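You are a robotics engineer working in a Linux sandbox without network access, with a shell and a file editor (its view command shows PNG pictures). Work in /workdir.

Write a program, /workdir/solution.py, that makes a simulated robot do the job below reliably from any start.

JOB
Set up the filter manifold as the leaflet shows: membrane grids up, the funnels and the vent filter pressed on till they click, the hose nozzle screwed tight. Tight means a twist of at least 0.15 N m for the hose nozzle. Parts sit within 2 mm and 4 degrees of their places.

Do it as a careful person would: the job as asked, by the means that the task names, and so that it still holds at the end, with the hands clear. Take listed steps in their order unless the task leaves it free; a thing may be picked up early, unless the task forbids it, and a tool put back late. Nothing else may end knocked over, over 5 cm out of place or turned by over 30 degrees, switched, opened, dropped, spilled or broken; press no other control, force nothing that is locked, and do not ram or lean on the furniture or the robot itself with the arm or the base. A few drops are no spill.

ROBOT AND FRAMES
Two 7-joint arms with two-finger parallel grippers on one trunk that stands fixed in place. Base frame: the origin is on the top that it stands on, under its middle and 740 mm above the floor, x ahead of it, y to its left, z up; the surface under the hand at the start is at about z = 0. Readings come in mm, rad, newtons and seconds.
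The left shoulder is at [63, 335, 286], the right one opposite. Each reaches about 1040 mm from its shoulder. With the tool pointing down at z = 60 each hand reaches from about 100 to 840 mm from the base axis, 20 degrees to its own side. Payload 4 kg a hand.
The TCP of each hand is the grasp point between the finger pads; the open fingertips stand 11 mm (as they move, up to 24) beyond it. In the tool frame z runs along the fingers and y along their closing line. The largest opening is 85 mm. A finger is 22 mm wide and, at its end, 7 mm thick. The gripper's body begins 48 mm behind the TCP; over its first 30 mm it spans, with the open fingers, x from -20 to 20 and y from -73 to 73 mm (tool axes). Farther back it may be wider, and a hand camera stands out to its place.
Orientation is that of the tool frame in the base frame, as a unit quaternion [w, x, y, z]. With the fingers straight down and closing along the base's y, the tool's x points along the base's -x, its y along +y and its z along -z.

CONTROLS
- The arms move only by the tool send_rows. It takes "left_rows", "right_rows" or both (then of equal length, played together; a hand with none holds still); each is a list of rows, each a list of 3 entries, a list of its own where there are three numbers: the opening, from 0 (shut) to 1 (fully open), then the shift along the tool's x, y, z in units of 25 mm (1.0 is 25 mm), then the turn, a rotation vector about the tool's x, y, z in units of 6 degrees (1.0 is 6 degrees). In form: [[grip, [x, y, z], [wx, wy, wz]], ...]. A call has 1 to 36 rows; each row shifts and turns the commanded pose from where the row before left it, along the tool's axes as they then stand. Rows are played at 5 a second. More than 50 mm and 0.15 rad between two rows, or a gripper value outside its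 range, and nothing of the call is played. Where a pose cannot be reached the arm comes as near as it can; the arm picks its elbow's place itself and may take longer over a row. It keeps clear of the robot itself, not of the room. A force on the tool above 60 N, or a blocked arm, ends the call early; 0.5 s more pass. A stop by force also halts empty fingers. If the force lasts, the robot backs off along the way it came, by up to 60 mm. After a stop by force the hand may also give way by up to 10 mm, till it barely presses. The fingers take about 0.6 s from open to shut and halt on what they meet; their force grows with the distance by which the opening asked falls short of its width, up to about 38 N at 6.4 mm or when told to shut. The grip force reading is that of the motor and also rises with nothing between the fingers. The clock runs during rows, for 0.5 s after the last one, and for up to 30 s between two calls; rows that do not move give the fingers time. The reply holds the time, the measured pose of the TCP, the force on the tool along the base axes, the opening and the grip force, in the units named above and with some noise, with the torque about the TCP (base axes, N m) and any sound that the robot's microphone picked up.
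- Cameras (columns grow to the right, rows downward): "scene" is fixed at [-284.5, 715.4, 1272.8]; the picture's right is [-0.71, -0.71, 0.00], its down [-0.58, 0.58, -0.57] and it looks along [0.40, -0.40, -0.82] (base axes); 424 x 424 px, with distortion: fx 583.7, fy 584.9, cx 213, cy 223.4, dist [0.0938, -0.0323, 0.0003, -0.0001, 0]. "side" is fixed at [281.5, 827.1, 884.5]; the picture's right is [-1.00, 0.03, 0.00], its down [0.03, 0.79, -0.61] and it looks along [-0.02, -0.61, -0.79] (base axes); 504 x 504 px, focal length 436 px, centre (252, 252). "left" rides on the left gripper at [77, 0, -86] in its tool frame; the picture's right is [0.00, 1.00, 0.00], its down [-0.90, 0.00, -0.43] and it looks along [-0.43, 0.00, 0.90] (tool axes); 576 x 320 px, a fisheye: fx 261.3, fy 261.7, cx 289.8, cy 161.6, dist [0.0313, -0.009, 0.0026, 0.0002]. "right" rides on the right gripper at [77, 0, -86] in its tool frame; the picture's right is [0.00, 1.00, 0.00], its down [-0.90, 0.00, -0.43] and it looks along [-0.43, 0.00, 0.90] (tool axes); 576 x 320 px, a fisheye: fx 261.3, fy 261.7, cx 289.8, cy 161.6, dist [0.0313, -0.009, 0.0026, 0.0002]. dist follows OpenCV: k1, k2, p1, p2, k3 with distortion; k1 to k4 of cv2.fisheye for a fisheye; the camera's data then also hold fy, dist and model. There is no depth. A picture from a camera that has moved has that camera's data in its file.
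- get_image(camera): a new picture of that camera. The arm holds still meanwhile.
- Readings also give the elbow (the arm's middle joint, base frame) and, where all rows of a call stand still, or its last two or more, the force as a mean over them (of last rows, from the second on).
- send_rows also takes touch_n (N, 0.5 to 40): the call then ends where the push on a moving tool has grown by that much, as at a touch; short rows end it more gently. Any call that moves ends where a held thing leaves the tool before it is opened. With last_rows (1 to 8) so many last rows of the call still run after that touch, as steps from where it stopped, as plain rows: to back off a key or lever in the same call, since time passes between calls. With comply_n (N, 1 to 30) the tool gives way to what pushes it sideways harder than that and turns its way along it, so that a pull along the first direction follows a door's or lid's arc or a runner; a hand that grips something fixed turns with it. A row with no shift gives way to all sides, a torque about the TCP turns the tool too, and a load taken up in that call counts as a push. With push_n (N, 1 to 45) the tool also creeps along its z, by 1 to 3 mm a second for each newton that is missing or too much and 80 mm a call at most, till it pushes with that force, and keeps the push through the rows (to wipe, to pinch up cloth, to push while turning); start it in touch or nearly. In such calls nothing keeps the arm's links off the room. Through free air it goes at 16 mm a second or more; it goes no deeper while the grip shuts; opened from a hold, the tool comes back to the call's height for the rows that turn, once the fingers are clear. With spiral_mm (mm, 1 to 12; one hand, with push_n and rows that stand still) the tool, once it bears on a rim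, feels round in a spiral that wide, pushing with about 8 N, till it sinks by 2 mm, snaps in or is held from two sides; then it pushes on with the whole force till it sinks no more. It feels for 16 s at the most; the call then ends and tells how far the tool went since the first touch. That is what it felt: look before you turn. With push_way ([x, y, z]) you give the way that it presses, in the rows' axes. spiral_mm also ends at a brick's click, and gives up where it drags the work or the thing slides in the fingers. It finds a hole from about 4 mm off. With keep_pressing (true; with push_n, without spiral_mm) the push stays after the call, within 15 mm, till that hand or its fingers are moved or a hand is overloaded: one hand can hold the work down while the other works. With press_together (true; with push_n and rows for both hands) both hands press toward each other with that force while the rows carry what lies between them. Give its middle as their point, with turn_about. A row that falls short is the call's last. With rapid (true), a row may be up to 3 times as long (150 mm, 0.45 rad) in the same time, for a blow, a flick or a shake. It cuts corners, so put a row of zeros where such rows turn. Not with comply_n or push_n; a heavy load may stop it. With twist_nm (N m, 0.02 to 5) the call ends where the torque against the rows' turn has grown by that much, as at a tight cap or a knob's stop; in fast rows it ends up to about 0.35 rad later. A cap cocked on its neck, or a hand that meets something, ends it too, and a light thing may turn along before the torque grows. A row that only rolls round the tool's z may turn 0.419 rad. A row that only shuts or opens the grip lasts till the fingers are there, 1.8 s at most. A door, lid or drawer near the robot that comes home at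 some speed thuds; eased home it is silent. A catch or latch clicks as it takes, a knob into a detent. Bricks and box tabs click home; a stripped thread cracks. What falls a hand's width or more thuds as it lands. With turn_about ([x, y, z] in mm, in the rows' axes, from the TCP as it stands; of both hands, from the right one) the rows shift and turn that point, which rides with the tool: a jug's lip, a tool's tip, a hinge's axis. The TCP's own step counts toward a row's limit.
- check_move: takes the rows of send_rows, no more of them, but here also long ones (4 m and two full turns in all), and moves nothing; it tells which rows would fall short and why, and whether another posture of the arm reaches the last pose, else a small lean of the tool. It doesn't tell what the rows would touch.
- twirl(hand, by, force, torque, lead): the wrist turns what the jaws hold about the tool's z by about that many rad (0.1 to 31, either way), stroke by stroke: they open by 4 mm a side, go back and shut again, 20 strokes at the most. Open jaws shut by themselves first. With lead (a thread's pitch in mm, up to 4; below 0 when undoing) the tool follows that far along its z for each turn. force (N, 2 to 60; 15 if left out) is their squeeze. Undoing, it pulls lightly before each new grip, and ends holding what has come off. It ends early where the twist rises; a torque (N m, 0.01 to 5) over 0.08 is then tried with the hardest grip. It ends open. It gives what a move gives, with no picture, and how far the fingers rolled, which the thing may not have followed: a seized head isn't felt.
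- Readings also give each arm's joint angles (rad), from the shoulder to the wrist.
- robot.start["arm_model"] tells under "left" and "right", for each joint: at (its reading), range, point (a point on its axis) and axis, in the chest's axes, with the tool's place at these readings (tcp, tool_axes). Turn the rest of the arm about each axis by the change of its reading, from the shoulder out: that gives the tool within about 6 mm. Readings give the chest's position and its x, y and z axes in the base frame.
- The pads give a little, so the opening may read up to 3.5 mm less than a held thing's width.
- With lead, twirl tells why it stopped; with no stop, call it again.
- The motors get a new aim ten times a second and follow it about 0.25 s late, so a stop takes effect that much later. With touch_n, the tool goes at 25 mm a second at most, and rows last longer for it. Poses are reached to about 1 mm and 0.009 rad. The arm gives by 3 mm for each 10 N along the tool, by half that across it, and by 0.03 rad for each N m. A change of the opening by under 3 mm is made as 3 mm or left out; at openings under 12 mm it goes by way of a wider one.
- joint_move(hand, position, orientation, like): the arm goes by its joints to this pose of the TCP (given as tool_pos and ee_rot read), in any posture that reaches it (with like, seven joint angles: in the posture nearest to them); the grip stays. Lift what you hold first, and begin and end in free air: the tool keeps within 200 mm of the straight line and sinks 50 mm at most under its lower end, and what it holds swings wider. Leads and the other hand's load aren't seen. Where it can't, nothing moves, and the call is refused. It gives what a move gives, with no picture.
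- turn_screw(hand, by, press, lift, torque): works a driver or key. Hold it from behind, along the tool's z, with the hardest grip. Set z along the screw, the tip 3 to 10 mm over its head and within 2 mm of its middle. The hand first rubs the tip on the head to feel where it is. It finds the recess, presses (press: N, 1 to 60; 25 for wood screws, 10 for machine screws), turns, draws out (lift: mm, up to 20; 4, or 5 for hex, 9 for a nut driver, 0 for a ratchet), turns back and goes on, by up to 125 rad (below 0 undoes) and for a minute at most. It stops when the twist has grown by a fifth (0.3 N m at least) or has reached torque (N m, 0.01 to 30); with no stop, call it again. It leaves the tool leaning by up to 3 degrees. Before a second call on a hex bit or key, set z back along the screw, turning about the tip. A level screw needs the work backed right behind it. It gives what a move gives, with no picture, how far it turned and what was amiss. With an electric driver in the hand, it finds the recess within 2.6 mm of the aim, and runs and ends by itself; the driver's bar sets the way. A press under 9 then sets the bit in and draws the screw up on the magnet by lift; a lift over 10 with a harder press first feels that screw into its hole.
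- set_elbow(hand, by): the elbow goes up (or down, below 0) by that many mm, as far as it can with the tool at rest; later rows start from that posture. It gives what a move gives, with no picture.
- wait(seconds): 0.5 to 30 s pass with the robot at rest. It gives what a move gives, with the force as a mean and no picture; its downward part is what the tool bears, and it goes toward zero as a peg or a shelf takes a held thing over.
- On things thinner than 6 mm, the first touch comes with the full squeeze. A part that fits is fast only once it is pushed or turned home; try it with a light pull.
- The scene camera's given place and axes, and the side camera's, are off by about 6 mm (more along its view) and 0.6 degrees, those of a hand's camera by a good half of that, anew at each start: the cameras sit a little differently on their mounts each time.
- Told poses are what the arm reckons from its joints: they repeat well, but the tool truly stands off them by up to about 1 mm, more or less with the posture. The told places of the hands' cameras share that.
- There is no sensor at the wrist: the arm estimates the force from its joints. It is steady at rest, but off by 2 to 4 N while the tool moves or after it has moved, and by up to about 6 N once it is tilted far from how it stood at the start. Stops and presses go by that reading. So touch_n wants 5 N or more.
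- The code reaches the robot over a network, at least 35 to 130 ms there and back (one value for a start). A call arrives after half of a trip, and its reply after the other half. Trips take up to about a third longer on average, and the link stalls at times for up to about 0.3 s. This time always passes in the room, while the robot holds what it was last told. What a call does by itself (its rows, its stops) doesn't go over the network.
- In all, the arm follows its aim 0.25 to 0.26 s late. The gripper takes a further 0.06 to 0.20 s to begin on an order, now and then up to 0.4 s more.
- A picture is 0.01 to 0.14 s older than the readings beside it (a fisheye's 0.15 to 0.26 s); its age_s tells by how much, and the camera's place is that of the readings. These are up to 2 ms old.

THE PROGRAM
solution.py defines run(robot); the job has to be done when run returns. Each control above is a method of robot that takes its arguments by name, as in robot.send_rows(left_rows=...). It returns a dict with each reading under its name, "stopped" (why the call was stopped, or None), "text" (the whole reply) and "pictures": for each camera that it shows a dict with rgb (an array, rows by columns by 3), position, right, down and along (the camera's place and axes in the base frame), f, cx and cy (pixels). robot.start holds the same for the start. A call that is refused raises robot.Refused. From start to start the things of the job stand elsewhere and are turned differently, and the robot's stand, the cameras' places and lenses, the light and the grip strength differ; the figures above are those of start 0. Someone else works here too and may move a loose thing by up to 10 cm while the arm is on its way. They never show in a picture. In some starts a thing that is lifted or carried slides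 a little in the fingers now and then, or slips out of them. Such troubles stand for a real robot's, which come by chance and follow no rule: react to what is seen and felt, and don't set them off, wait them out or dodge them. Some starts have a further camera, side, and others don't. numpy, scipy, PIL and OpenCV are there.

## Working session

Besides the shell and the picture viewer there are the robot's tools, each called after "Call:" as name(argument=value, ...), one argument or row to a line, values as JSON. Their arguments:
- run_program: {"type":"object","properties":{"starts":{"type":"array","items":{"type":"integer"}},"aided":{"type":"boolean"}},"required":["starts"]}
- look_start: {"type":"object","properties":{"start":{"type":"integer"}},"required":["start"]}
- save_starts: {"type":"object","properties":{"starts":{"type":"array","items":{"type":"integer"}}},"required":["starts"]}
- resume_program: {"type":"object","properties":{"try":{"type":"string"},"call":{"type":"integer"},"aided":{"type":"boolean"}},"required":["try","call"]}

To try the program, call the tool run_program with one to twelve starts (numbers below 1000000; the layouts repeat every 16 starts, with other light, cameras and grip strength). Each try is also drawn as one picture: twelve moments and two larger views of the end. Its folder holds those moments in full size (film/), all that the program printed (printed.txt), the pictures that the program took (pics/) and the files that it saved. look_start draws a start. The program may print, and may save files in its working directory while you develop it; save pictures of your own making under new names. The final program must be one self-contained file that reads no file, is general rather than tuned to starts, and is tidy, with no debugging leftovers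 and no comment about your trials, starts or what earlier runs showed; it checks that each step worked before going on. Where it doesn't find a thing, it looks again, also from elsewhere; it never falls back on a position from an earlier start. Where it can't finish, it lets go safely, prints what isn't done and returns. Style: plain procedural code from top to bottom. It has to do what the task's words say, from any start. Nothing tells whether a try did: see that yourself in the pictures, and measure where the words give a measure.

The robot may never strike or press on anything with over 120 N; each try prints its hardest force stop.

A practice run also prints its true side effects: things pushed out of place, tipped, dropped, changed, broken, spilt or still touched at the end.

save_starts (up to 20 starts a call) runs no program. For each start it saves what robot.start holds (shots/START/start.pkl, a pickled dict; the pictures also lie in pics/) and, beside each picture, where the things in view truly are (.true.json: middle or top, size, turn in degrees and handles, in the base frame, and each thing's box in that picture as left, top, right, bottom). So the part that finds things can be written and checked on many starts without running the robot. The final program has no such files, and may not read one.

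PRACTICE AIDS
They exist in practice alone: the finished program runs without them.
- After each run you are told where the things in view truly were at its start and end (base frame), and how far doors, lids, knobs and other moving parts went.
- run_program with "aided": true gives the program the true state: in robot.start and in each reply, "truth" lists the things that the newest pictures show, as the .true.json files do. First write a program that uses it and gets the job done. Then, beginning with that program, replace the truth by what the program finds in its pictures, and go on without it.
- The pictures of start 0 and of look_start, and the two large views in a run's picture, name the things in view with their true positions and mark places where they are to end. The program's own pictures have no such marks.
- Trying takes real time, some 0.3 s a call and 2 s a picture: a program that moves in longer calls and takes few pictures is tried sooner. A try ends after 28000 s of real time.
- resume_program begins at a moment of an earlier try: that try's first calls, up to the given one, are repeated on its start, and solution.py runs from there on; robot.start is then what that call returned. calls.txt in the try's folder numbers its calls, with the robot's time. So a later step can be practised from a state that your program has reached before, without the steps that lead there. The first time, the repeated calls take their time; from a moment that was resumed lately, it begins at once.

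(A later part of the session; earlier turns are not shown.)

View /workdir/v/a.png

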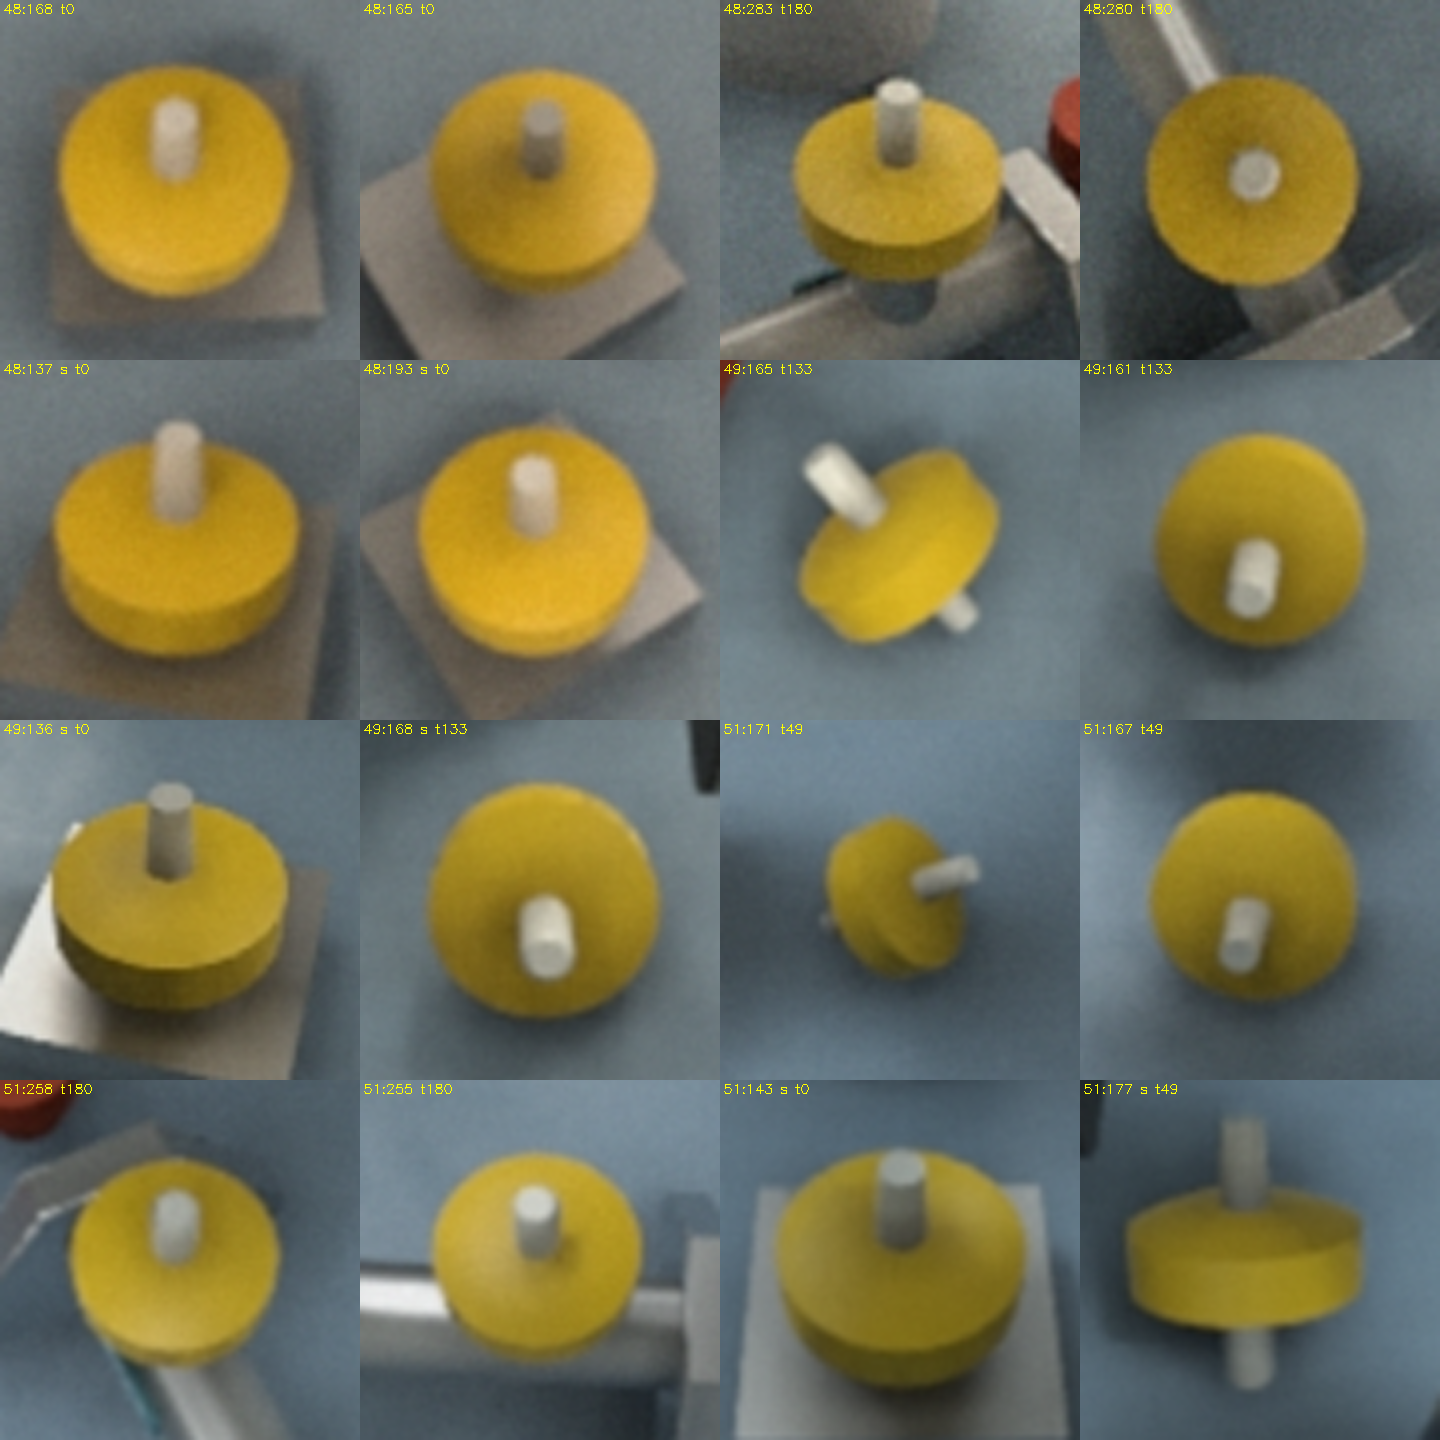

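```bash
cd /workdir/dev; ls; wc -l a_head.py b_motion.py c_vision.py d_find.py e_plan.py f_job.py; cat build.sh; cat a_head.py
```

```text
a_head.py
b_motion.py
ba0.py
ba1.py
ba2.py
build.sh
c_vision.py
cal.pkl
cam0.py
col.py
common.py
d_find.py
digest.py
e_plan.py
ed.py
f_job.py
hook.py
lay.py
lib0.py
lib1.py
old
sh.py
su.py
t1.py
t10.py
t11.py
t12.py
t13.py
t14.py
t15.py
t16.py
t17.py
t18.py
t19.py
t2.py
t20.py
t21.py
t22.py
t23.py
t24.py
t3.py
t4.py
t5.py
t6.py
t7.py
t8.py
t9.py
t_survey.py
t_survey2.py
vt.py
walls.py
x_drop.py
x_jm.py
x_screw.py
  167 a_head.py
  171 b_motion.py
  202 c_vision.py
  159 d_find.py
  250 e_plan.py
  594 f_job.py
 1543 total
#!/bin/bash
cd /workdir/dev
if [ "$1" = final ]; then cat a_head.py b_motion.py c_vision.py d_find.py e_plan.py f_job.py | grep -v '#D$' > ../solution.py
else cat a_head.py b_motion.py c_vision.py d_find.py e_plan.py f_job.py hook.py $1 > ../solution.py; fi
python3 -m py_compile ../solution.py && wc -l ../solution.py
"""Sets up the filter manifold: hose nozzle, vent filter, bungs, bases, membranes, funnels.

Lengths are in mm and angles in degrees. A tool pose is [x, y, z, yaw, lean, roll]: yaw is the
heading of the hand's camera side, and a positive lean lifts that side. Every part is a body of
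revolution, given by its foot (the middle of its underside) and its axis.
"""
from types import SimpleNamespace as Record

import cv2
import numpy as np
from scipy.optimize import least_squares
from scipy.spatial.transform import Rotation

HANDS = ('left', 'right')
OTHER = {'left': 'right', 'right': 'left'}
SIDE = {'left': 1, 'right': -1}
COLUMN = {'left': np.array([60., 330.]), 'right': np.array([60., -330.])}
UP = np.array([0., 0., 1.])
FLIP = np.diag([1., -1., -1.])
CAMERA = np.array([77., 0., -86.])  # in the tool frame
TRAVEL_HEIGHT = 300
SWING_HEIGHT = 380  # height at which an arm may change its posture
MEETING = np.array([370., 0., 400.])  # where a part passes from hand to hand
HOVER = 55  # height over a grip from which the part is looked at
SPARE = 14  # how much wider than a part the fingers open
STROKE = 45  # turn of one screwing stroke
THREAD = 1170  # turn that takes the hose nozzle over its whole thread
TWIST = 0.2  # N m to which the hose nozzle is tightened

# outline: the cut through the body as (radius, height); rings: the circles that show as edges;
# tinted: circles that show its colour.
SHAPES = {
    'cup': Record(
        outline=[(0, 85), (12.6, 85), (12.6, 100.5), (14, 102), (18, 102), (18, 78.5), (0, 78.5)],
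        rings=[(18, 102), (12.6, 100.5), (18, 78.5)], colour='grey', tinted=[(15.5, 102)]),
    'stud': Record(
        outline=[(0, 79), (5, 79), (5, 68), (11, 68), (11, 58), (0, 58)],
        rings=[(5, 79), (11, 68)], colour='grey', tinted=[(3, 79), (8, 68)]),
    'socket': Record(
        outline=[(0, 63), (4.2, 63), (4.2, 74.5), (5.5, 76), (9.2, 76), (9.2, 58), (0, 58)],
        rings=[(9.2, 76), (4.3, 74.5)], colour='grey', tinted=[(7, 76)]),
    'hose nozzle': Record(
        outline=[(0, 30), (3.3, 30), (3.3, 42), (5.2, 42), (5.5, 20), (14, 16), (14, 0), (0, 0)],
        rings=[(14, 16), (14, 0), (5.2, 42), (3.3, 42)], colour='yellow', tinted=[(10, 8), (3, 27)]),
    'vent filter': Record(
        outline=[(0, 45), (3.3, 45), (3.3, 29), (19, 27), (19, 17), (3.3, 15), (3.3, 0), (0, 0)],
        rings=[(19, 27), (19, 17), (3.3, 45)], colour='yellow', tinted=[(16, 22)]),
    'bung': Record(
        outline=[(4.7, 0), (4.7, 29), (5.5, 30), (17.4, 30), (17.4, 15), (11.7, 15), (11.3, 0)],
        rings=[(17.4, 30), (5.1, 29.4), (17.3, 15.2), (11.3, 0), (4.7, 0)], colour='red', tinted=[(14, 22), (9, 7)]),
    'filter base': Record(
        outline=[(0, 43), (21, 43), (21, 46), (23.9, 46), (23.9, 32), (4, 32), (4, 0), (0, 0)],
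        rings=[(23.8, 46), (21, 45.8), (23.9, 32), (3.2, 43.4)], colour='white', tinted=[(20, 39), (10, 39)]),
    'membrane': Record(
        outline=[(0, 6), (20, 6), (20, 0), (0, 0)],
        rings=[(20, 6), (20, 0)], colour='white', tinted=[(17, 3), (8, 3)]),
    'covered base': Record(
        outline=[(0, 6), (20, 6), (20, 3), (23.9, 3), (23.9, -11), (0, -11)],
        rings=[(20, 6), (23.8, 3), (23.9, -11)], colour='white', tinted=[(17, 6), (8, 6)]),
    'funnel': Record(
        outline=[(0, 10.3), (27.3, 10.3), (28.5, 68), (27.1, 0), (0, 0)],
        rings=[(28.5, 68), (26.6, 68), (27.1, 0), (27.2, 10), (17.8, 10.3)], colour='grey', tinted=[(23, 20), (23, 45)]),
}

# width: across the gripped band; band: the heights of that band; low: the lowest place for a
# fingertip; waist: the height at which it is held for turning over; stands: the foot's height where
# the part is laid out; entry, bears and seat: the foot's height where it passes its support's rim,
# where it comes to bear and where it is home; clear: the least score that counts as seeing it.
PARTS = {
    'hose nozzle': Record(width=28, band=(0, 16), low=2, waist=8, stands=0, entry=79, bears=73, seat=68, clear=0.4),
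    'vent filter': Record(width=38, band=(17, 27), low=15, waist=22, stands=5, entry=76, bears=64, seat=63, clear=0.4),
    'bung': Record(width=35, band=(15, 30), low=17, waist=22, stands=0, entry=102, bears=86, seat=86, clear=0.4),
    'filter base': Record(width=48, band=(32, 46), low=27, waist=39, stands=5, entry=116, bears=88, seat=88, clear=0.5),
    'membrane': Record(width=40, band=(0, 6), low=0.5, waist=3, stands=22, entry=134, bears=133.5, seat=131, clear=0.7),
    'funnel': Record(width=57, band=(42, 68), low=42, waist=24, stands=0, entry=137, bears=128.5, seat=127, clear=0.33),
}
RESTING = ('bung', 'filter base', 'membrane')  # the parts that neither click nor screw on
RIMS = {'vent filter': 12, 'funnel': 27.5}  # the parts that click, and the radius at which their top bears a finger

# What stands under each laid-out part: a block's half length, half width and top, and a post's radius and top.
STANDS = {'vent filter': ([0, 0, 0], 35, 18), 'filter base': ([33, 25, 26], 0, 0), 'membrane': ([33, 25, 7], 13, 22)}

# Half of the manifold's pipe and one of its legs, as boxes (low and high corner) in its own frame.
BODY = [([-9, -15, 33], [200, 15, 63]), ([192, -50, 0], [208, 50, 30]), ([192, -34, 0], [208, 34, 70])]

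# Ports go by their distance from the manifold's middle toward the vent.
PORTS = {-165: 'stud', -100: 'cup', 0: 'cup', 100: 'cup', 165: 'socket'}
STACKS = {'stud': ['hose nozzle'], 'socket': ['vent filter'], 'cup': ['bung', 'filter base', 'membrane', 'funnel']}
STEPS = [(kind, port) for kind in PARTS for port, name in PORTS.items() if kind in STACKS[name]]

# Places (x, y, yaw) from which the left hand looks over its side of the table, in rounds; the right hand mirrors them.
LOOKOUTS = [[(300, 110, 0), (300, 330, 0), (270, 540, 0)],
            [(130, 600, 70), (430, 480, 20), (230, 150, -70)],
            [(400, 0, -30), (400, 280, 120), (330, 660, 40)]]

job = Record()


# ---------------------------------------------------------------- geometry

def wrap(angle):
    return (angle + 180) % 360 - 180


def unit(vector):
    return vector / (np.linalg.norm(vector, axis=-1, keepdims=True) + 1e-12)


def heading(angle):
    return np.stack([np.cos(np.radians(angle)), np.sin(np.radians(angle)), 0 * np.asarray(angle)], -1)


def angle_between(a, b):
    return np.degrees(np.arccos(np.clip(a @ b, -1, 1)))


def turn_about_z(angle):
    return Rotation.from_euler('z', angle, degrees=True).as_matrix()


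def grid(*ranges):
    return np.stack(np.meshgrid(*ranges, indexing='ij'), -1).reshape(-1, len(ranges)).astype(float)


def frame_of(axis):
    """The base axes, tipped the shortest way till their z lies along the given axis."""
    hinge = unit(np.cross(UP, axis) + [1e-7, 0, 0])
    return Rotation.from_rotvec(hinge * angle_between(axis, UP), degrees=True).as_matrix()


def circles(rings, count):
    spokes = heading(np.arange(count) * 360 / count)
    return np.vstack([radius * spokes + height * UP for radius, height in rings])


def hull_of(kind, foot, axis):
    """Points on the circles of a body's outline, circle by circle."""
    return foot + circles(SHAPES[kind].outline, 24) @ frame_of(axis).T


def middle_of(kind):
    return np.mean([height for _, height in SHAPES[kind].tinted])


def centre_of(thing):
    return thing.foot + middle_of(thing.kind) * thing.axis


def axes_of(pose):
    angles = np.asarray(pose, float)[..., 3:] * [1, -1, 1]
    return Rotation.from_euler('ZYX', angles, degrees=True).as_matrix() @ FLIP


def pose_of(place, axes):
    x, y, z = np.moveaxis(axes, -1, 0)
    angles = [np.arctan2(x[..., 1], x[..., 0]), np.arcsin(x[..., 2].clip(-1, 1)), np.arctan2(-y[..., 2], -z[..., 2])]
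    return np.concatenate([place, np.degrees(np.stack(angles, -1))], -1)


def bearing(hand, place):
    offset = np.asarray(place)[..., :2] - COLUMN[hand]
    return np.degrees(np.arctan2(offset[..., 1], offset[..., 0]))


def fingertip(width):
    """How far the fingertips stand beyond the TCP at this opening."""
    return np.sqrt(57.15 ** 2 - (width / 2 - 4.9) ** 2) - 32
```

```bash
cd /workdir/dev; cat f_job.py
```

```text
# ---------------------------------------------------------------- taking stock

def loose(kind):
    return [thing for thing in job.things if thing.kind == kind and thing.port is None]


def stack_on(port):
    return [thing for thing in job.things if thing.port == port]


def missing(kind):
    return sum(kind == wanted for wanted, _ in STEPS) - sum(thing.kind == kind for thing in job.things)


def steps_left():
    return [(kind, port) for kind, port in STEPS if not any(thing.kind == kind for thing in stack_on(port))]


def seat_on(port, kind):
    """Where a part's foot belongs on the port."""
    return np.append(stack_on(port)[-1].foot[:2], PARTS[kind].seat)


def forget(thing):
    job.things = [other for other in job.things if other is not thing]
    job.lost_at = centre_of(thing)


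def room_at(places):
    """How far these places lie, seen from above, from the fixtures, the ports and the parts."""
    rooms = [np.linalg.norm(places[..., :2] - centre_of(thing)[:2], axis=-1) - np.max(SHAPES[thing.kind].outline, 0)[0]
             for thing in job.things]
    return np.min([*rooms, *fixture_distances(places * [1, 1, 0] + 10 * UP)], axis=0)


def look_from(hand, x, y, yaw):
    job.opening[hand] = 85
    travel(hand, [x, SIDE[hand] * y, 320, SIDE[hand] * yaw, 8, 0])
    return look(hand)


def look_over(lookouts):
    return [look_from(hand, *lookout) for hand in HANDS for lookout in lookouts]


def set_camera_true(hand, views):
    """Looks at a cup from four sides to learn how the hand's camera sits; says whether that worked."""
    views, cups = [view for view in views if view.hand == hand], port_place(np.array([-100, 0, 100]))
    cup = cups[np.abs(np.linalg.norm(cups[:, :2] - COLUMN[hand], axis=1) - 400).argmin()]
    for turn in (-135, -45, 45, 135):
        pose = np.array([*cup[:2], 165, bearing(hand, cup) + turn, 0, 0])
        if turn == -135:
            travel(hand, pose)
        else:
            move(hand, pose)
            raise_elbow(hand)
            move(hand, pose)
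        views.append(look(hand))
    return calibrate(hand, views)


def note_parts(views, kind):
    """Adds the clearest sightings of missing parts, as they are laid out, to the things known."""
    patches = coloured_patches(views, kind, PARTS[kind].stands + middle_of(kind))
    for thing in find_all(views, kind, [(UP, PARTS[kind].stands)], patches[room_at(patches) > 0], 3):
        if missing(kind) and thing.score > PARTS[kind].clear and room_at(centre_of(thing)) > PARTS[kind].width / 4:
            say('  noted', kind, thing.foot, thing.score)  #D
            job.things.append(thing)


def note_stands():
    """The stands lie under the laid-out parts, along their rows."""
    for kind in STANDS:
        feet = np.array([part.foot for part in loose(kind)])
        for foot in feet:
            row = (feet - foot)[np.linalg.norm(feet - foot, axis=1).argmax()]
            job.stands.append(Record(kind=kind, foot=foot, axes=turn_about_z(np.degrees(np.arctan2(row[1], row[0])))))


def take_stock():
    """Finds the manifold, the leaflet and the parts, and sets the cameras true; says whether it could."""
    for lookouts in ([], *LOOKOUTS[1:]):
        views = look_over(LOOKOUTS[0] + lookouts)
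        job.manifold = find_manifold(views)
        if job.manifold is not None and all(set_camera_true(hand, views) for hand in HANDS[::-1]):
            break
    else:
        return False
    job.things = [Record(kind=kind, foot=port_place(port), axis=UP, port=port) for port, kind in PORTS.items()]
    job.leaflet = find_leaflet(views)
    say('manifold', job.manifold, job.mount, job.leaflet)  #D
    for lookouts in ([], *LOOKOUTS[1:]):
        views += look_over(lookouts)
        for kind in ('bung', 'hose nozzle', 'vent filter', 'membrane', 'filter base', 'funnel'):
            if missing(kind):
                note_parts(views, kind)
        if not any(missing(kind) for kind in PARTS):
            break
    note_stands()
    return True


def find_manifold_again():
    manifold = find_manifold(look_over(LOOKOUTS[0]))
    say('  MANIFOLD AGAIN', manifold, job.manifold)  #D
    if manifold is not None:
        job.manifold = manifold
        for port in PORTS:
            for thing in stack_on(port):
                thing.foot = port_place(port) + thing.foot[2] * UP


# ---------------------------------------------------------------- searching for a part

def close_view(place, taken):
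    """A picture of this place from close by, and from another side than the pictures already taken."""
    gaps, leans = grid([90, 150, 220], [0, -20, 20, -40, 40]).repeat(12, axis=0).T
    poses = np.column_stack([np.tile(place, (len(gaps), 1)), 30 * np.arange(len(gaps)) % 360, leans, 0 * leans])
    poses = shifted(poses, -gaps[:, None] * axes_of(poses)[..., 2])
    eyes = placed(CAMERA[None], poses)[:, 0]
    poor = gaps / 30 + np.abs(leans) / 20 + 8 * ramp(room_round(np.linspace(eyes, place, 12)[:-2]).min(0), 15, 0)
    for view in taken:
        poor += 12 * ramp(angle_between(unit(eyes - place), unit(view.place - place)), 40, 15)
    costs = np.array([costs_of(hand, poses, 85 - SPARE, 0, []) + poor + 3 * (hand != job.busy) for hand in HANDS])
    if np.isinf(costs.min()):
        return []
    hand, pose = HANDS[costs.min(1).argmin()], poses[costs.min(0).argmin()]
    job.opening[hand] = 85
    travel(hand, pose, np.clip(pose[2], 240, TRAVEL_HEIGHT))
    return [look(hand)]


def turn_grid_up(views, part):
    """Turns a membrane's axis to the side on which its grid is."""
    view = max(views, key=lambda view: abs(unit(view.place - part.foot) @ part.axis))
    facing = (view.place - part.foot) @ part.axis > 0
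    if grid_shows(view, part.foot + 6 * facing * part.axis, part.axis) == (not facing):
        part.foot, part.axis = part.foot + 6 * part.axis, -part.axis


def note_seated(views, kind, port):
    """Notes a part as fitted if the views show it resting in its place on the port; says whether they do."""
    seat, looks = seat_on(port, kind), 'covered base' if kind == 'membrane' else kind
    _, foot = best_near(views, looks, seat, UP, 4, 0.5)
    shifts = np.vstack([1.5 * np.eye(3)[:2], 6 * unit(seat - views[0].place)])
    foot, axis, share = refine(views, looks, foot, UP, shifts, 3 * np.eye(3)[:2])
    say('  seat', foot - seat, angle_between(axis, UP), share, held_error(kind, foot, axis))  #D
    sits = share > 0.6 and np.linalg.norm((foot - seat)[:2]) < 4 and abs(foot[2] - seat[2]) < 1.6
    if sits and angle_between(axis, UP) < 3.3 and (kind != 'membrane' or grid_shows(views[0], foot + 6 * axis, axis)):
        job.things.append(Record(kind=kind, foot=np.append(foot[:2], seat[2]), axis=UP, port=port))
    return stack_on(port)[-1].kind == kind


def note_loose(views, kind, place):
    """Notes a part as loose if the views show it lying near this place."""
    part = fit_freely(views, kind, place)
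    say('  examine', kind, place, part.foot, part.axis, part.score, held_error(kind, part.foot, part.axis))  #D
    known = any(np.linalg.norm(centre_of(part) - centre_of(thing)) < 10 for thing in job.things if thing.kind == kind)
    if known or part.score < PARTS[kind].clear:
        return
    if kind == 'membrane':
        if drain_shows(views[0], centre_of(part), part.axis):
            return
        turn_grid_up(views, part)
    lowest = hull_of(kind, part.foot, part.axis)[:, 2].min()
    if lowest < 2.5 and angle_between(UP, np.sign(part.axis[2]) * part.axis) < 6:
        part.foot, part.axis = centre_of(part), np.sign(part.axis[2]) * UP
    if lowest < 2.5:
        part.foot = part.foot - hull_of(kind, part.foot, part.axis)[:, 2].min() * UP
    job.things.append(part)


def examine(kind, place):
    """Looks at a place from two sides, and notes the part of this kind that is there."""
    views = close_view(place, [])
    views += close_view(place, views)
    ready = [port for port in PORTS if [wanted for wanted, at in steps_left() if at == port][:1] == [kind]
             and kind in RESTING and np.linalg.norm((port_place(port) - place)[:2]) < 20]
    if views and not any(note_seated(views, kind, port) for port in ready):
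        note_loose(views, kind, place)


def likely_places(views, kind, reach):
    """Where a lost part may lie within this reach: at the best sightings beside the known things, or on a port."""
    body = [port_place(0) + grid(np.linspace(low[0], high[0], 5), *zip(low[1:], high[1:])) * [side, 1, 1]
            @ turn_about_z(job.manifold[2]).T for low, high in BODY for side in (1, -1)]
    views = [without(view, body + [hull_of(thing.kind, thing.foot, thing.axis) for thing in job.things], 2)
             for view in views]
    patches = coloured_patches(views, kind, 15)
    patches = patches[(room_at(patches) > -15) & (np.linalg.norm((patches - job.lost_at)[:, :2], axis=1) < reach)]
    found = find_all(views, kind, rests_of(kind), patches, 3)
    say('  likely', len(patches), *[(centre_of(t).round(), t.score) for t in found[:4]], held_error(kind, job.lost_at, UP))  #D
    tops = [hull_of(top.kind, top.foot, UP).max(0)[2] * UP + port_place(port)
            for port in PORTS for top in stack_on(port)[-1:]]
    return [centre_of(thing) for thing in found[:4]] + [
        top for top in tops if np.linalg.norm((top - job.lost_at)[:2]) < reach / 4]


def search_for(kind):
    """Looks over the table for missing parts, in ever wider circles round the place where one was lost."""
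    lookouts = [(hand, *lookout) for lookouts in LOOKOUTS for lookout in lookouts for hand in HANDS]
    lookouts.sort(key=lambda at: np.hypot(at[1] - job.lost_at[0], SIDE[at[0]] * at[2] - job.lost_at[1]))
    views, tried = [], []
    for count, reach in ((3, 250), (8, 500), (18, 1500)):
        views += [look_from(*lookout) for lookout in sorted(lookouts[len(views):count], key=lambda at: at[0] != job.busy)]
        for place in likely_places(views, kind, reach):
            if all(np.linalg.norm(place - other) > 15 for other in tried):
                tried.append(place)
                examine(kind, place)
            if not missing(kind):
                return


# ---------------------------------------------------------------- picking up and putting down

def sight(view, part):
    """Corrects a loose part's place from a close view; says whether the part is there."""
    _, foot = best_near([view], part.kind, part.foot, part.axis, 14, 1)
    turns = [8 * UP] if abs(part.axis[2]) < 0.99 else []
    foot, axis, _ = refine([view], part.kind, foot, part.axis, np.diag([3, 3, 0.3]), turns)
    score = match([view], part.kind, foot[None], axis)[0]
    say('  sight', part.kind, foot, foot - part.foot, score, held_error(part.kind, foot, axis))  #D
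    part.foot, part.axis = foot, axis
    if part.kind == 'membrane':
        turn_grid_up([view], part)
    return score > 0.8 * PARTS[part.kind].clear


def holds(hand, width):
    return abs(reading(hand, 'grip_width') - width + 3) < 7 and reading(hand, 'gripper_force') > 8


def hold_of(hand, foot, axis):
    """A part's foot and axis in the tool frame."""
    pose = tool_pose(hand)
    return (foot - pose[:3]) @ axes_of(pose), axis @ axes_of(pose)


def held_place(pose, hold):
    return pose[:3] + axes_of(pose) @ hold[0], axes_of(pose) @ hold[1]


def grip_for(hold):
    """The tool's pose in the frame of the part that it holds."""
    foot, axis = hold
    across = unit([0, -1, 0] + axis[1] * axis)
    frame = np.stack([np.cross(across, axis), across, axis])
    return pose_of(-frame @ foot, frame)


def let_go(hand, width):
    set_opening(hand, width + SPARE - 3)
    nudge(hand, HOVER * UP, 10)


def pick_up(plan):
    """Takes the part as planned; says whether it is in the hand."""
    hand, part = plan.hand, plan.part
    job.opening[hand] = min(plan.width + SPARE, 85)
    if travel(hand, shifted(plan.goal, HOVER * UP)):
        say('  TRAVEL', job.reply['stopped'], gap_to(hand, shifted(plan.goal, HOVER * UP)), joints_of(hand))  #D
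        job.refused.append((hand, plan.goal))
        return False
    centre, axis = centre_of(part), part.axis
    if not sight(look(hand), part):
        forget(part)
        return False
    if np.linalg.norm(centre_of(part) - centre) > 6 or angle_between(part.axis, axis) > 8:
        return False
    goal = shifted(plan.goal, centre_of(part) - centre)
    stopped = move(hand, [shifted(goal, 35 * UP), goal], 5, touch_n=10) or settle(hand, goal)
    if not stopped and np.abs(gap_to(hand, goal)).max() < 2:
        ground = np.append(centre_of(part)[:2], hull_of(part.kind, part.foot, part.axis)[:, 2].min())
        plan.hold, plan.as_it_lay = hold_of(hand, part.foot, part.axis), hold_of(hand, ground, UP)
        set_opening(hand, 0)
        say('  shut', reading(hand, 'grip_width'), reading(hand, 'gripper_force'), reading(hand, 'force'))  #D
        if holds(hand, plan.width) and not nudge(hand, HOVER * UP, 8, touch_n=15):
            forget(part)
            return True
    say('  NOT PICKED', stopped, job.reply['stopped'], gap_to(hand, goal), joints_of(hand))  #D
    job.refused.append((hand, goal))
    let_go(hand, plan.width + 3)
    forget(part)
    examine(part.kind, centre_of(part))
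    return False


def push_of(hand):
    return (reading(hand, 'force') - job.rest_force)[2]


def lower_onto(hand, goal, touch=7):
    """Lowers the hand till it bears on something; gives its height over the goal."""
    job.rest_force = reading(hand, 'force')
    move(hand, shifted(goal, -6 * UP), 2, touch_n=touch)
    say('  lowered', -gap_to(hand, goal), reading(hand, 'force') - job.rest_force, bool(job.reply['stopped']), job.clicked)  #D
    return -gap_to(hand, goal)[2]


def ease_off(hand):
    if push_of(hand) > 3:
        nudge(hand, 0.3 * (push_of(hand) - 2) * UP)


def put_down(plan, upright):
    """Sets the held part down in the open, as it lay or upright; upright it goes to an empty stand if it has one."""
    hand, kind, grip = plan.hand, plan.part.kind, grip_for(plan.hold if upright else plan.as_it_lay)
    homes = [stand.foot for stand in job.stands if upright and stand.kind == kind and not things_at(stand.foot)]
    places = grid(np.arange(150, 451, 25), np.arange(-600, 601, 25), [0])
    poor = np.linalg.norm(places - [330, 0, 0], axis=1) - 10 * room_round(places + 10 * UP).clip(0, 70)
    for foot in [*homes, *places[poor.argsort()]]:
        cost, goal = best_pose(hand, kind, grip, foot, UP)
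        if cost < 8 and not travel(hand, shifted(goal, HOVER * UP)):
            break
    say('  PUT DOWN', foot, upright, cost)  #D
    settle(hand, shifted(goal, 25 * UP))
    lower_onto(hand, goal)
    ease_off(hand)
    job.lost_at = foot + 20 * UP
    let_go(hand, plan.width + 3)
    examine(kind, job.lost_at)


def measure_hold(views, kind, hold):
    """How the part sits in the hand of the first view, where it may have slid or swung; None if it isn't seen."""
    pose, width = views[0].pose, views[0].width
    axes, tool = axes_of(pose), pose[:3]
    views = [squeezed(view, pose, min((width + 0.3) / PARTS[kind].width, 1)) for view in views]
    foot, axis = held_place(pose, hold)
    pivot = tool + (fingertip(width) - 6) * axes[:, 2]
    slides = grid(np.arange(-12, 13), [-1, 0, 1], np.arange(-12, 19, 1.5)) @ axes.T
    guesses = []
    for swing in range(-36, 37, 3):
        turn = Rotation.from_rotvec(swing * axes[:, 1], degrees=True)
        feet = pivot + turn.apply(foot - pivot) + slides
        scores = edge_match(views, kind, feet, turn.apply(axis))
        guesses.append((scores.max(), feet[scores.argmax()], turn.apply(axis)))
    turns = np.array([1.5 * axes[:, 0], 2 * axes[:, 1]])
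    shifts = np.array([2 * axes[:, 0], axes[:, 1], 6 * unit(foot - views[0].eye[0])])
    fits = [refine(views, kind, foot, axis, (axes * [1, 0.5, 0.3]).T, turns / 2)]
    fits += [refine(views, kind, *guess[1:], shifts, turns) for guess in sorted(guesses, key=lambda guess: -guess[0])[:4]]
    scores = np.array([edge_match(views, kind, foot[None], axis)[0] + share for foot, axis, share in fits]) / 2
    scores[0] += 0.04
    foot, axis, _ = fits[scores.argmax()]
    say('  hold', (foot - tool) @ axes - hold[0], np.degrees(axis @ axes - hold[1]), scores[0], scores[1:].max(), width, held_error(kind, foot, axis))  #D
    return ((foot - tool) @ axes, axis @ axes) if scores.max() > 0.3 else None


def take_over(plan):
    """The other hand takes hold of the part that is held out to it; says whether it has it."""
    giver, taker, (giving, taking) = plan.hand, OTHER[plan.hand], plan.meeting
    back = -axes_of(taking)[:, 2]
    set_opening(taker, plan.width + 10)
    if not swing_to(taker, shifted(taking, 90 * back)) or move(taker, shifted(taking, 50 * back)):
        return False
    planned_foot, planned_axis = held_place(giving, plan.hold)
    plan.hold = measure_hold([look(giver), look(taker)], plan.part.kind, plan.hold) or plan.hold
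    foot, axis = held_place(tool_pose(giver), plan.hold)
    turn = Rotation.from_rotvec(np.cross(planned_axis, axis)).as_matrix()
    goal = pose_of(foot + turn @ (taking[:3] - planned_foot), turn @ axes_of(taking))
    if move(taker, [shifted(goal, 45 * turn @ back), goal], 5, touch_n=10) or settle(taker, goal):
        say('  TAKER STOPPED', gap_to(taker, goal), job.reply['stopped'])  #D
        return False
    hold = hold_of(taker, foot, axis)
    set_opening(taker, 0)
    say('  taken', reading(taker, 'grip_width'), reading(taker, 'force'), reading(giver, 'grip_width'))  #D
    if holds(taker, plan.width):
        plan.hand, plan.hold, plan.meeting = taker, hold, None
    return plan.hand == taker


def hand_over(plan):
    """Passes the held part to the other hand and brings both arms back; says whether the other hand has it."""
    move(plan.hand, overhead(tool_pose(plan.hand), SWING_HEIGHT), 25)
    taken = swing_to(plan.hand, plan.meeting[0]) and holds(plan.hand, plan.width) and take_over(plan)
    job.busy, idle = plan.hand, OTHER[plan.hand]
    job.lost_at = reading(plan.hand, 'tool_pos')
    set_opening(idle, plan.width + 10)
    nudge(idle, -110 * axes_of(tool_pose(idle))[:, 2], 10)
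    swing_to(idle, parking_pose(idle))
    swing_to(plan.hand, np.array([330, SIDE[plan.hand] * 100, SWING_HEIGHT, bearing(plan.hand, MEETING), 0, 0]))
    return taken and holds(plan.hand, plan.width)


# ---------------------------------------------------------------- fitting

def carry(plan, goal):
    """Takes the held part to the pose by the lowest way that is clear; gives why it was stopped, or None."""
    hand, hull = plan.hand, hull_of(plan.part.kind, *plan.hold)[::3]
    spheres = np.vstack([hand_spheres(plan.width, 0), np.column_stack([hull, np.zeros(len(hull))])])
    for height in range(100, TRAVEL_HEIGHT, 25):
        way = crossing(hand, overhead(tool_pose(hand), height)[-1], overhead(goal, height)[-1])
        points = placed(spheres, way)
        room = np.minimum(room_round(points), points[..., 2] - 68) - spheres[:, 3]
        if room.min() > 12 and strain_of(hand, way).max() < 1:
            say('  carry', height)  #D
            return travel(hand, goal, height)
    return travel(hand, goal)


def measure_support(view, kind, hold, support):
    """Where the support's axis is seen past the held part; None if the support isn't as it should be."""
    rings = hull_of(kind, *held_place(view.pose, hold)).reshape(-1, 24, 3)
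    view = without(view, [np.vstack(pair) for pair in zip(rings, rings[1:])], 3)
    _, foot = best_near([view], support.kind, support.foot, UP, 4, 0.5)
    foot, _, share = refine([view], support.kind, foot, UP, np.diag([1, 1, 0.2]))
    say('  support', support.kind, foot - support.foot, share)  #D
    if share < 0.4 or kind == 'funnel' and grid_shows(view, np.append(foot[:2], PARTS['membrane'].seat + 6), UP) is False:
        return None
    return foot


def line_up(plan, support):
    """Carries the part to just over its support; gives the pose at which it will bear, or None."""
    hand, kind, part = plan.hand, plan.part.kind, PARTS[plan.part.kind]
    rise = part.entry - part.bears
    for _ in range(4):
        grip = grip_for(plan.hold)
        cost, goal = best_seating(hand, kind, grip, support)
        if np.isinf(cost):
            return None
        stopped = carry(plan, shifted(goal, (rise + 45) * UP - 25 * (grip[4] > -15) * heading(goal[3])))
        if not holds(hand, plan.width):
            return None
        if stopped: say('  CARRY', stopped, gap_to(hand, goal), joints_of(hand))  #D
        view = None if stopped else look(hand)
        hold = view and measure_hold([view], kind, plan.hold)
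        if hold and angle_between(hold[1], plan.hold[1]) > 6:
            plan.hold = hold
            continue
        foot = measure_support(view, kind, hold, support) if hold else None
        if foot is not None:
            plan.hold, support.foot = hold, np.append(foot[:2], support.foot[2])
            exact = poses_for(grip_for(hold), np.append(foot[:2], part.bears), UP, goal[3] - grip[3])
            stopped = move(hand, shifted(exact, (rise + 25) * UP)) or settle(hand, shifted(exact, (rise + 4) * UP))
            if not stopped and np.abs(gap_to(hand, shifted(exact, (rise + 4) * UP))).max() < 1.5:
                return exact
            say('  LINE UP', stopped, gap_to(hand, exact), joints_of(hand))  #D
            nudge(hand, 30 * UP, 10)
        job.refused.append((hand, goal))
    return None


def insert(plan, support):
    """Lowers the part into its support, feeling round if it lands on the rim; says whether it is in."""
    hand, part, job.clicked = plan.hand, PARTS[plan.part.kind], False
    allowed = np.clip((part.entry - part.bears) * 0.6, 2.5, 6)
    for _ in range(3):
        goal = line_up(plan, support)
        if goal is None:
            return False
        on_rim = all(lower_onto(hand, goal, touch) > allowed for touch in (7, 12))
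        if on_rim and plan.part.kind != 'membrane' and holds(hand, plan.width) and not job.clicked:
            send(hand, still_rows(hand, 3), push_n=9, spiral_mm=4, push_way=(-axes_of(tool_pose(hand))[2]).tolist())
            say('  spiral', -gap_to(hand, goal), reading(hand, 'force') - job.rest_force, job.clicked)  #D
        if job.clicked or -gap_to(hand, goal)[2] < allowed and holds(hand, plan.width):
            return True
        nudge(hand, 30 * UP, 5)
    return False


def press_home(hand):
    """Presses down in short steps till the part clicks, and takes the push back."""
    for _ in range(20):
        if job.clicked or push_of(hand) > 35:
            break
        nudge(hand, -1.2 * UP)
    say('  pressed', _, push_of(hand), job.clicked)  #D
    ease_off(hand)


def press_with_fingertips(hand, kind):
    """Presses on the top of a part that the fingers have just let go of."""
    set_opening(hand, 2 * RIMS[kind] - 7)
    lower_onto(hand, shifted(tool_pose(hand), -HOVER * UP))
    press_home(hand)
    job.opening[hand] = PARTS[kind].width + SPARE
    nudge(hand, 40 * UP, 10)


def screw_home(plan):
    """Turns the held part clockwise, stroke by stroke, over its whole thread and till three strokes
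    in a row meet the twist; says whether they did."""
    hand, grip, start = plan.hand, grip_for(plan.hold), tool_pose(plan.hand)
    stroke = poses_for(grip, held_place(start, plan.hold)[0], UP, start[3] - grip[3] - np.arange(0, STROKE + 1, 5))
    tight = 0
    log = ''  #D
    for turned in range(STROKE, 2 * THREAD, STROKE):
        tight = tight + 1 if send(hand, rows_to(hand, stroke[2], 10, 1.5), twist_nm=TWIST) else 0
        log += str(tight)  #D
        move(hand, stroke[3:])
        if tight >= 3 and turned >= THREAD:
            say('  screwed', log)  #D
            return True
        set_opening(hand, plan.width + 9)
        move(hand, stroke[::-1])
        move(hand, stroke[0])
        set_opening(hand, 0)
    say('  NOT SCREWED', log)  #D
    return False


def finish(plan, port):
    """Makes the inserted part fast and lets go. It is noted as fitted by its click, its twist or its looks."""
    hand, kind = plan.hand, plan.part.kind
    if kind in RIMS:
        press_home(hand)
    ease_off(hand)
    tight = kind == 'hose nozzle' and screw_home(plan)
    let_go(hand, plan.width)
    if kind in RIMS and not job.clicked:
        press_with_fingertips(hand, kind)
    job.lost_at = seat_on(port, kind) + middle_of(kind) * UP
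    if tight or kind in RIMS and job.clicked:
        job.things.append(Record(kind=kind, foot=seat_on(port, kind), axis=UP, port=port))
    elif not (kind in RESTING and note_seated([look(hand)], kind, port)):
        examine(kind, job.lost_at)


def review_port(port):
    """Makes sure of what a part is to be fitted on."""
    top = stack_on(port)[-1]
    if top.kind in PARTS:
        forget(top)
        examine(top.kind, centre_of(top))
    else:
        find_manifold_again()


def fit_part(kind, port):
    """One try at fitting a part of this kind on the port, or at getting one to lie so that it can be."""
    support = [thing for thing in stack_on(port) if thing.kind != 'membrane'][-1]
    parts = [part for part in loose(kind) if np.linalg.norm((centre_of(part) - support.foot)[:2]) < 40] or loose(kind)
    seatings = seating_grips(kind, support)
    plan = plan_fitting(parts, seatings) or plan_passing(parts[-1], seatings)
    say(kind, port, plan and plan.note, 't', job.reply['time_s'])  #D
    if plan is None:
        plan, job.refused = plan_clearing(parts[-1]), []
        say('  CLEARING', plan and plan.note)  #D
        if plan is None:
            forget(parts[-1])
        elif pick_up(plan):
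            put_down(plan, False)
    elif pick_up(plan):
        ready = plan.meeting is None or hand_over(plan)
        if ready and insert(plan, support):
            finish(plan, port)
        elif reading(plan.hand, 'grip_width') > 4:
            put_down(plan, ready)
            if ready:
                review_port(port)


def set_up():
    """Works through the steps in their order, till all are done or one can't be."""
    tries = dict.fromkeys(STEPS, 0)
    while steps_left():
        kind, port = steps_left()[0]
        if tries[kind, port] >= 10:
            return
        if missing(kind):
            search_for(kind)
        if loose(kind):
            fit_part(kind, port)
        tries[kind, port] += 1 if loose(kind) or not missing(kind) else 2


def withdraw():
    """Sets down whatever a hand still holds, and takes the arm away from the work."""
    for hand in HANDS:
        width = reading(hand, 'grip_width')
        if job.opening[hand] == 0 and width > 4:
            nudge(hand, (12 - reading(hand, 'tool_pos')[2]) * UP, 5, touch_n=8)
            let_go(hand, width)
    if job.busy:
        park(job.busy)


def run(robot):
    vars(job).update(robot=robot, reply=robot.start, busy='right', clicked=False, things=[], stands=[], refused=[],
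                     opening={hand: 85 for hand in HANDS}, mount={hand: np.zeros(6) for hand in HANDS},
                     lost_at=np.zeros(3))
    try:
        if take_stock():
            set_up()
        else:
            print('The manifold was not found.')
    except robot.Refused as reason:
        print(f'The robot refused a call: {reason}')
    withdraw()
    for kind, port in steps_left():
        print(f'Not done: the {kind} on the port at {port} mm from the middle of the manifold.')
```

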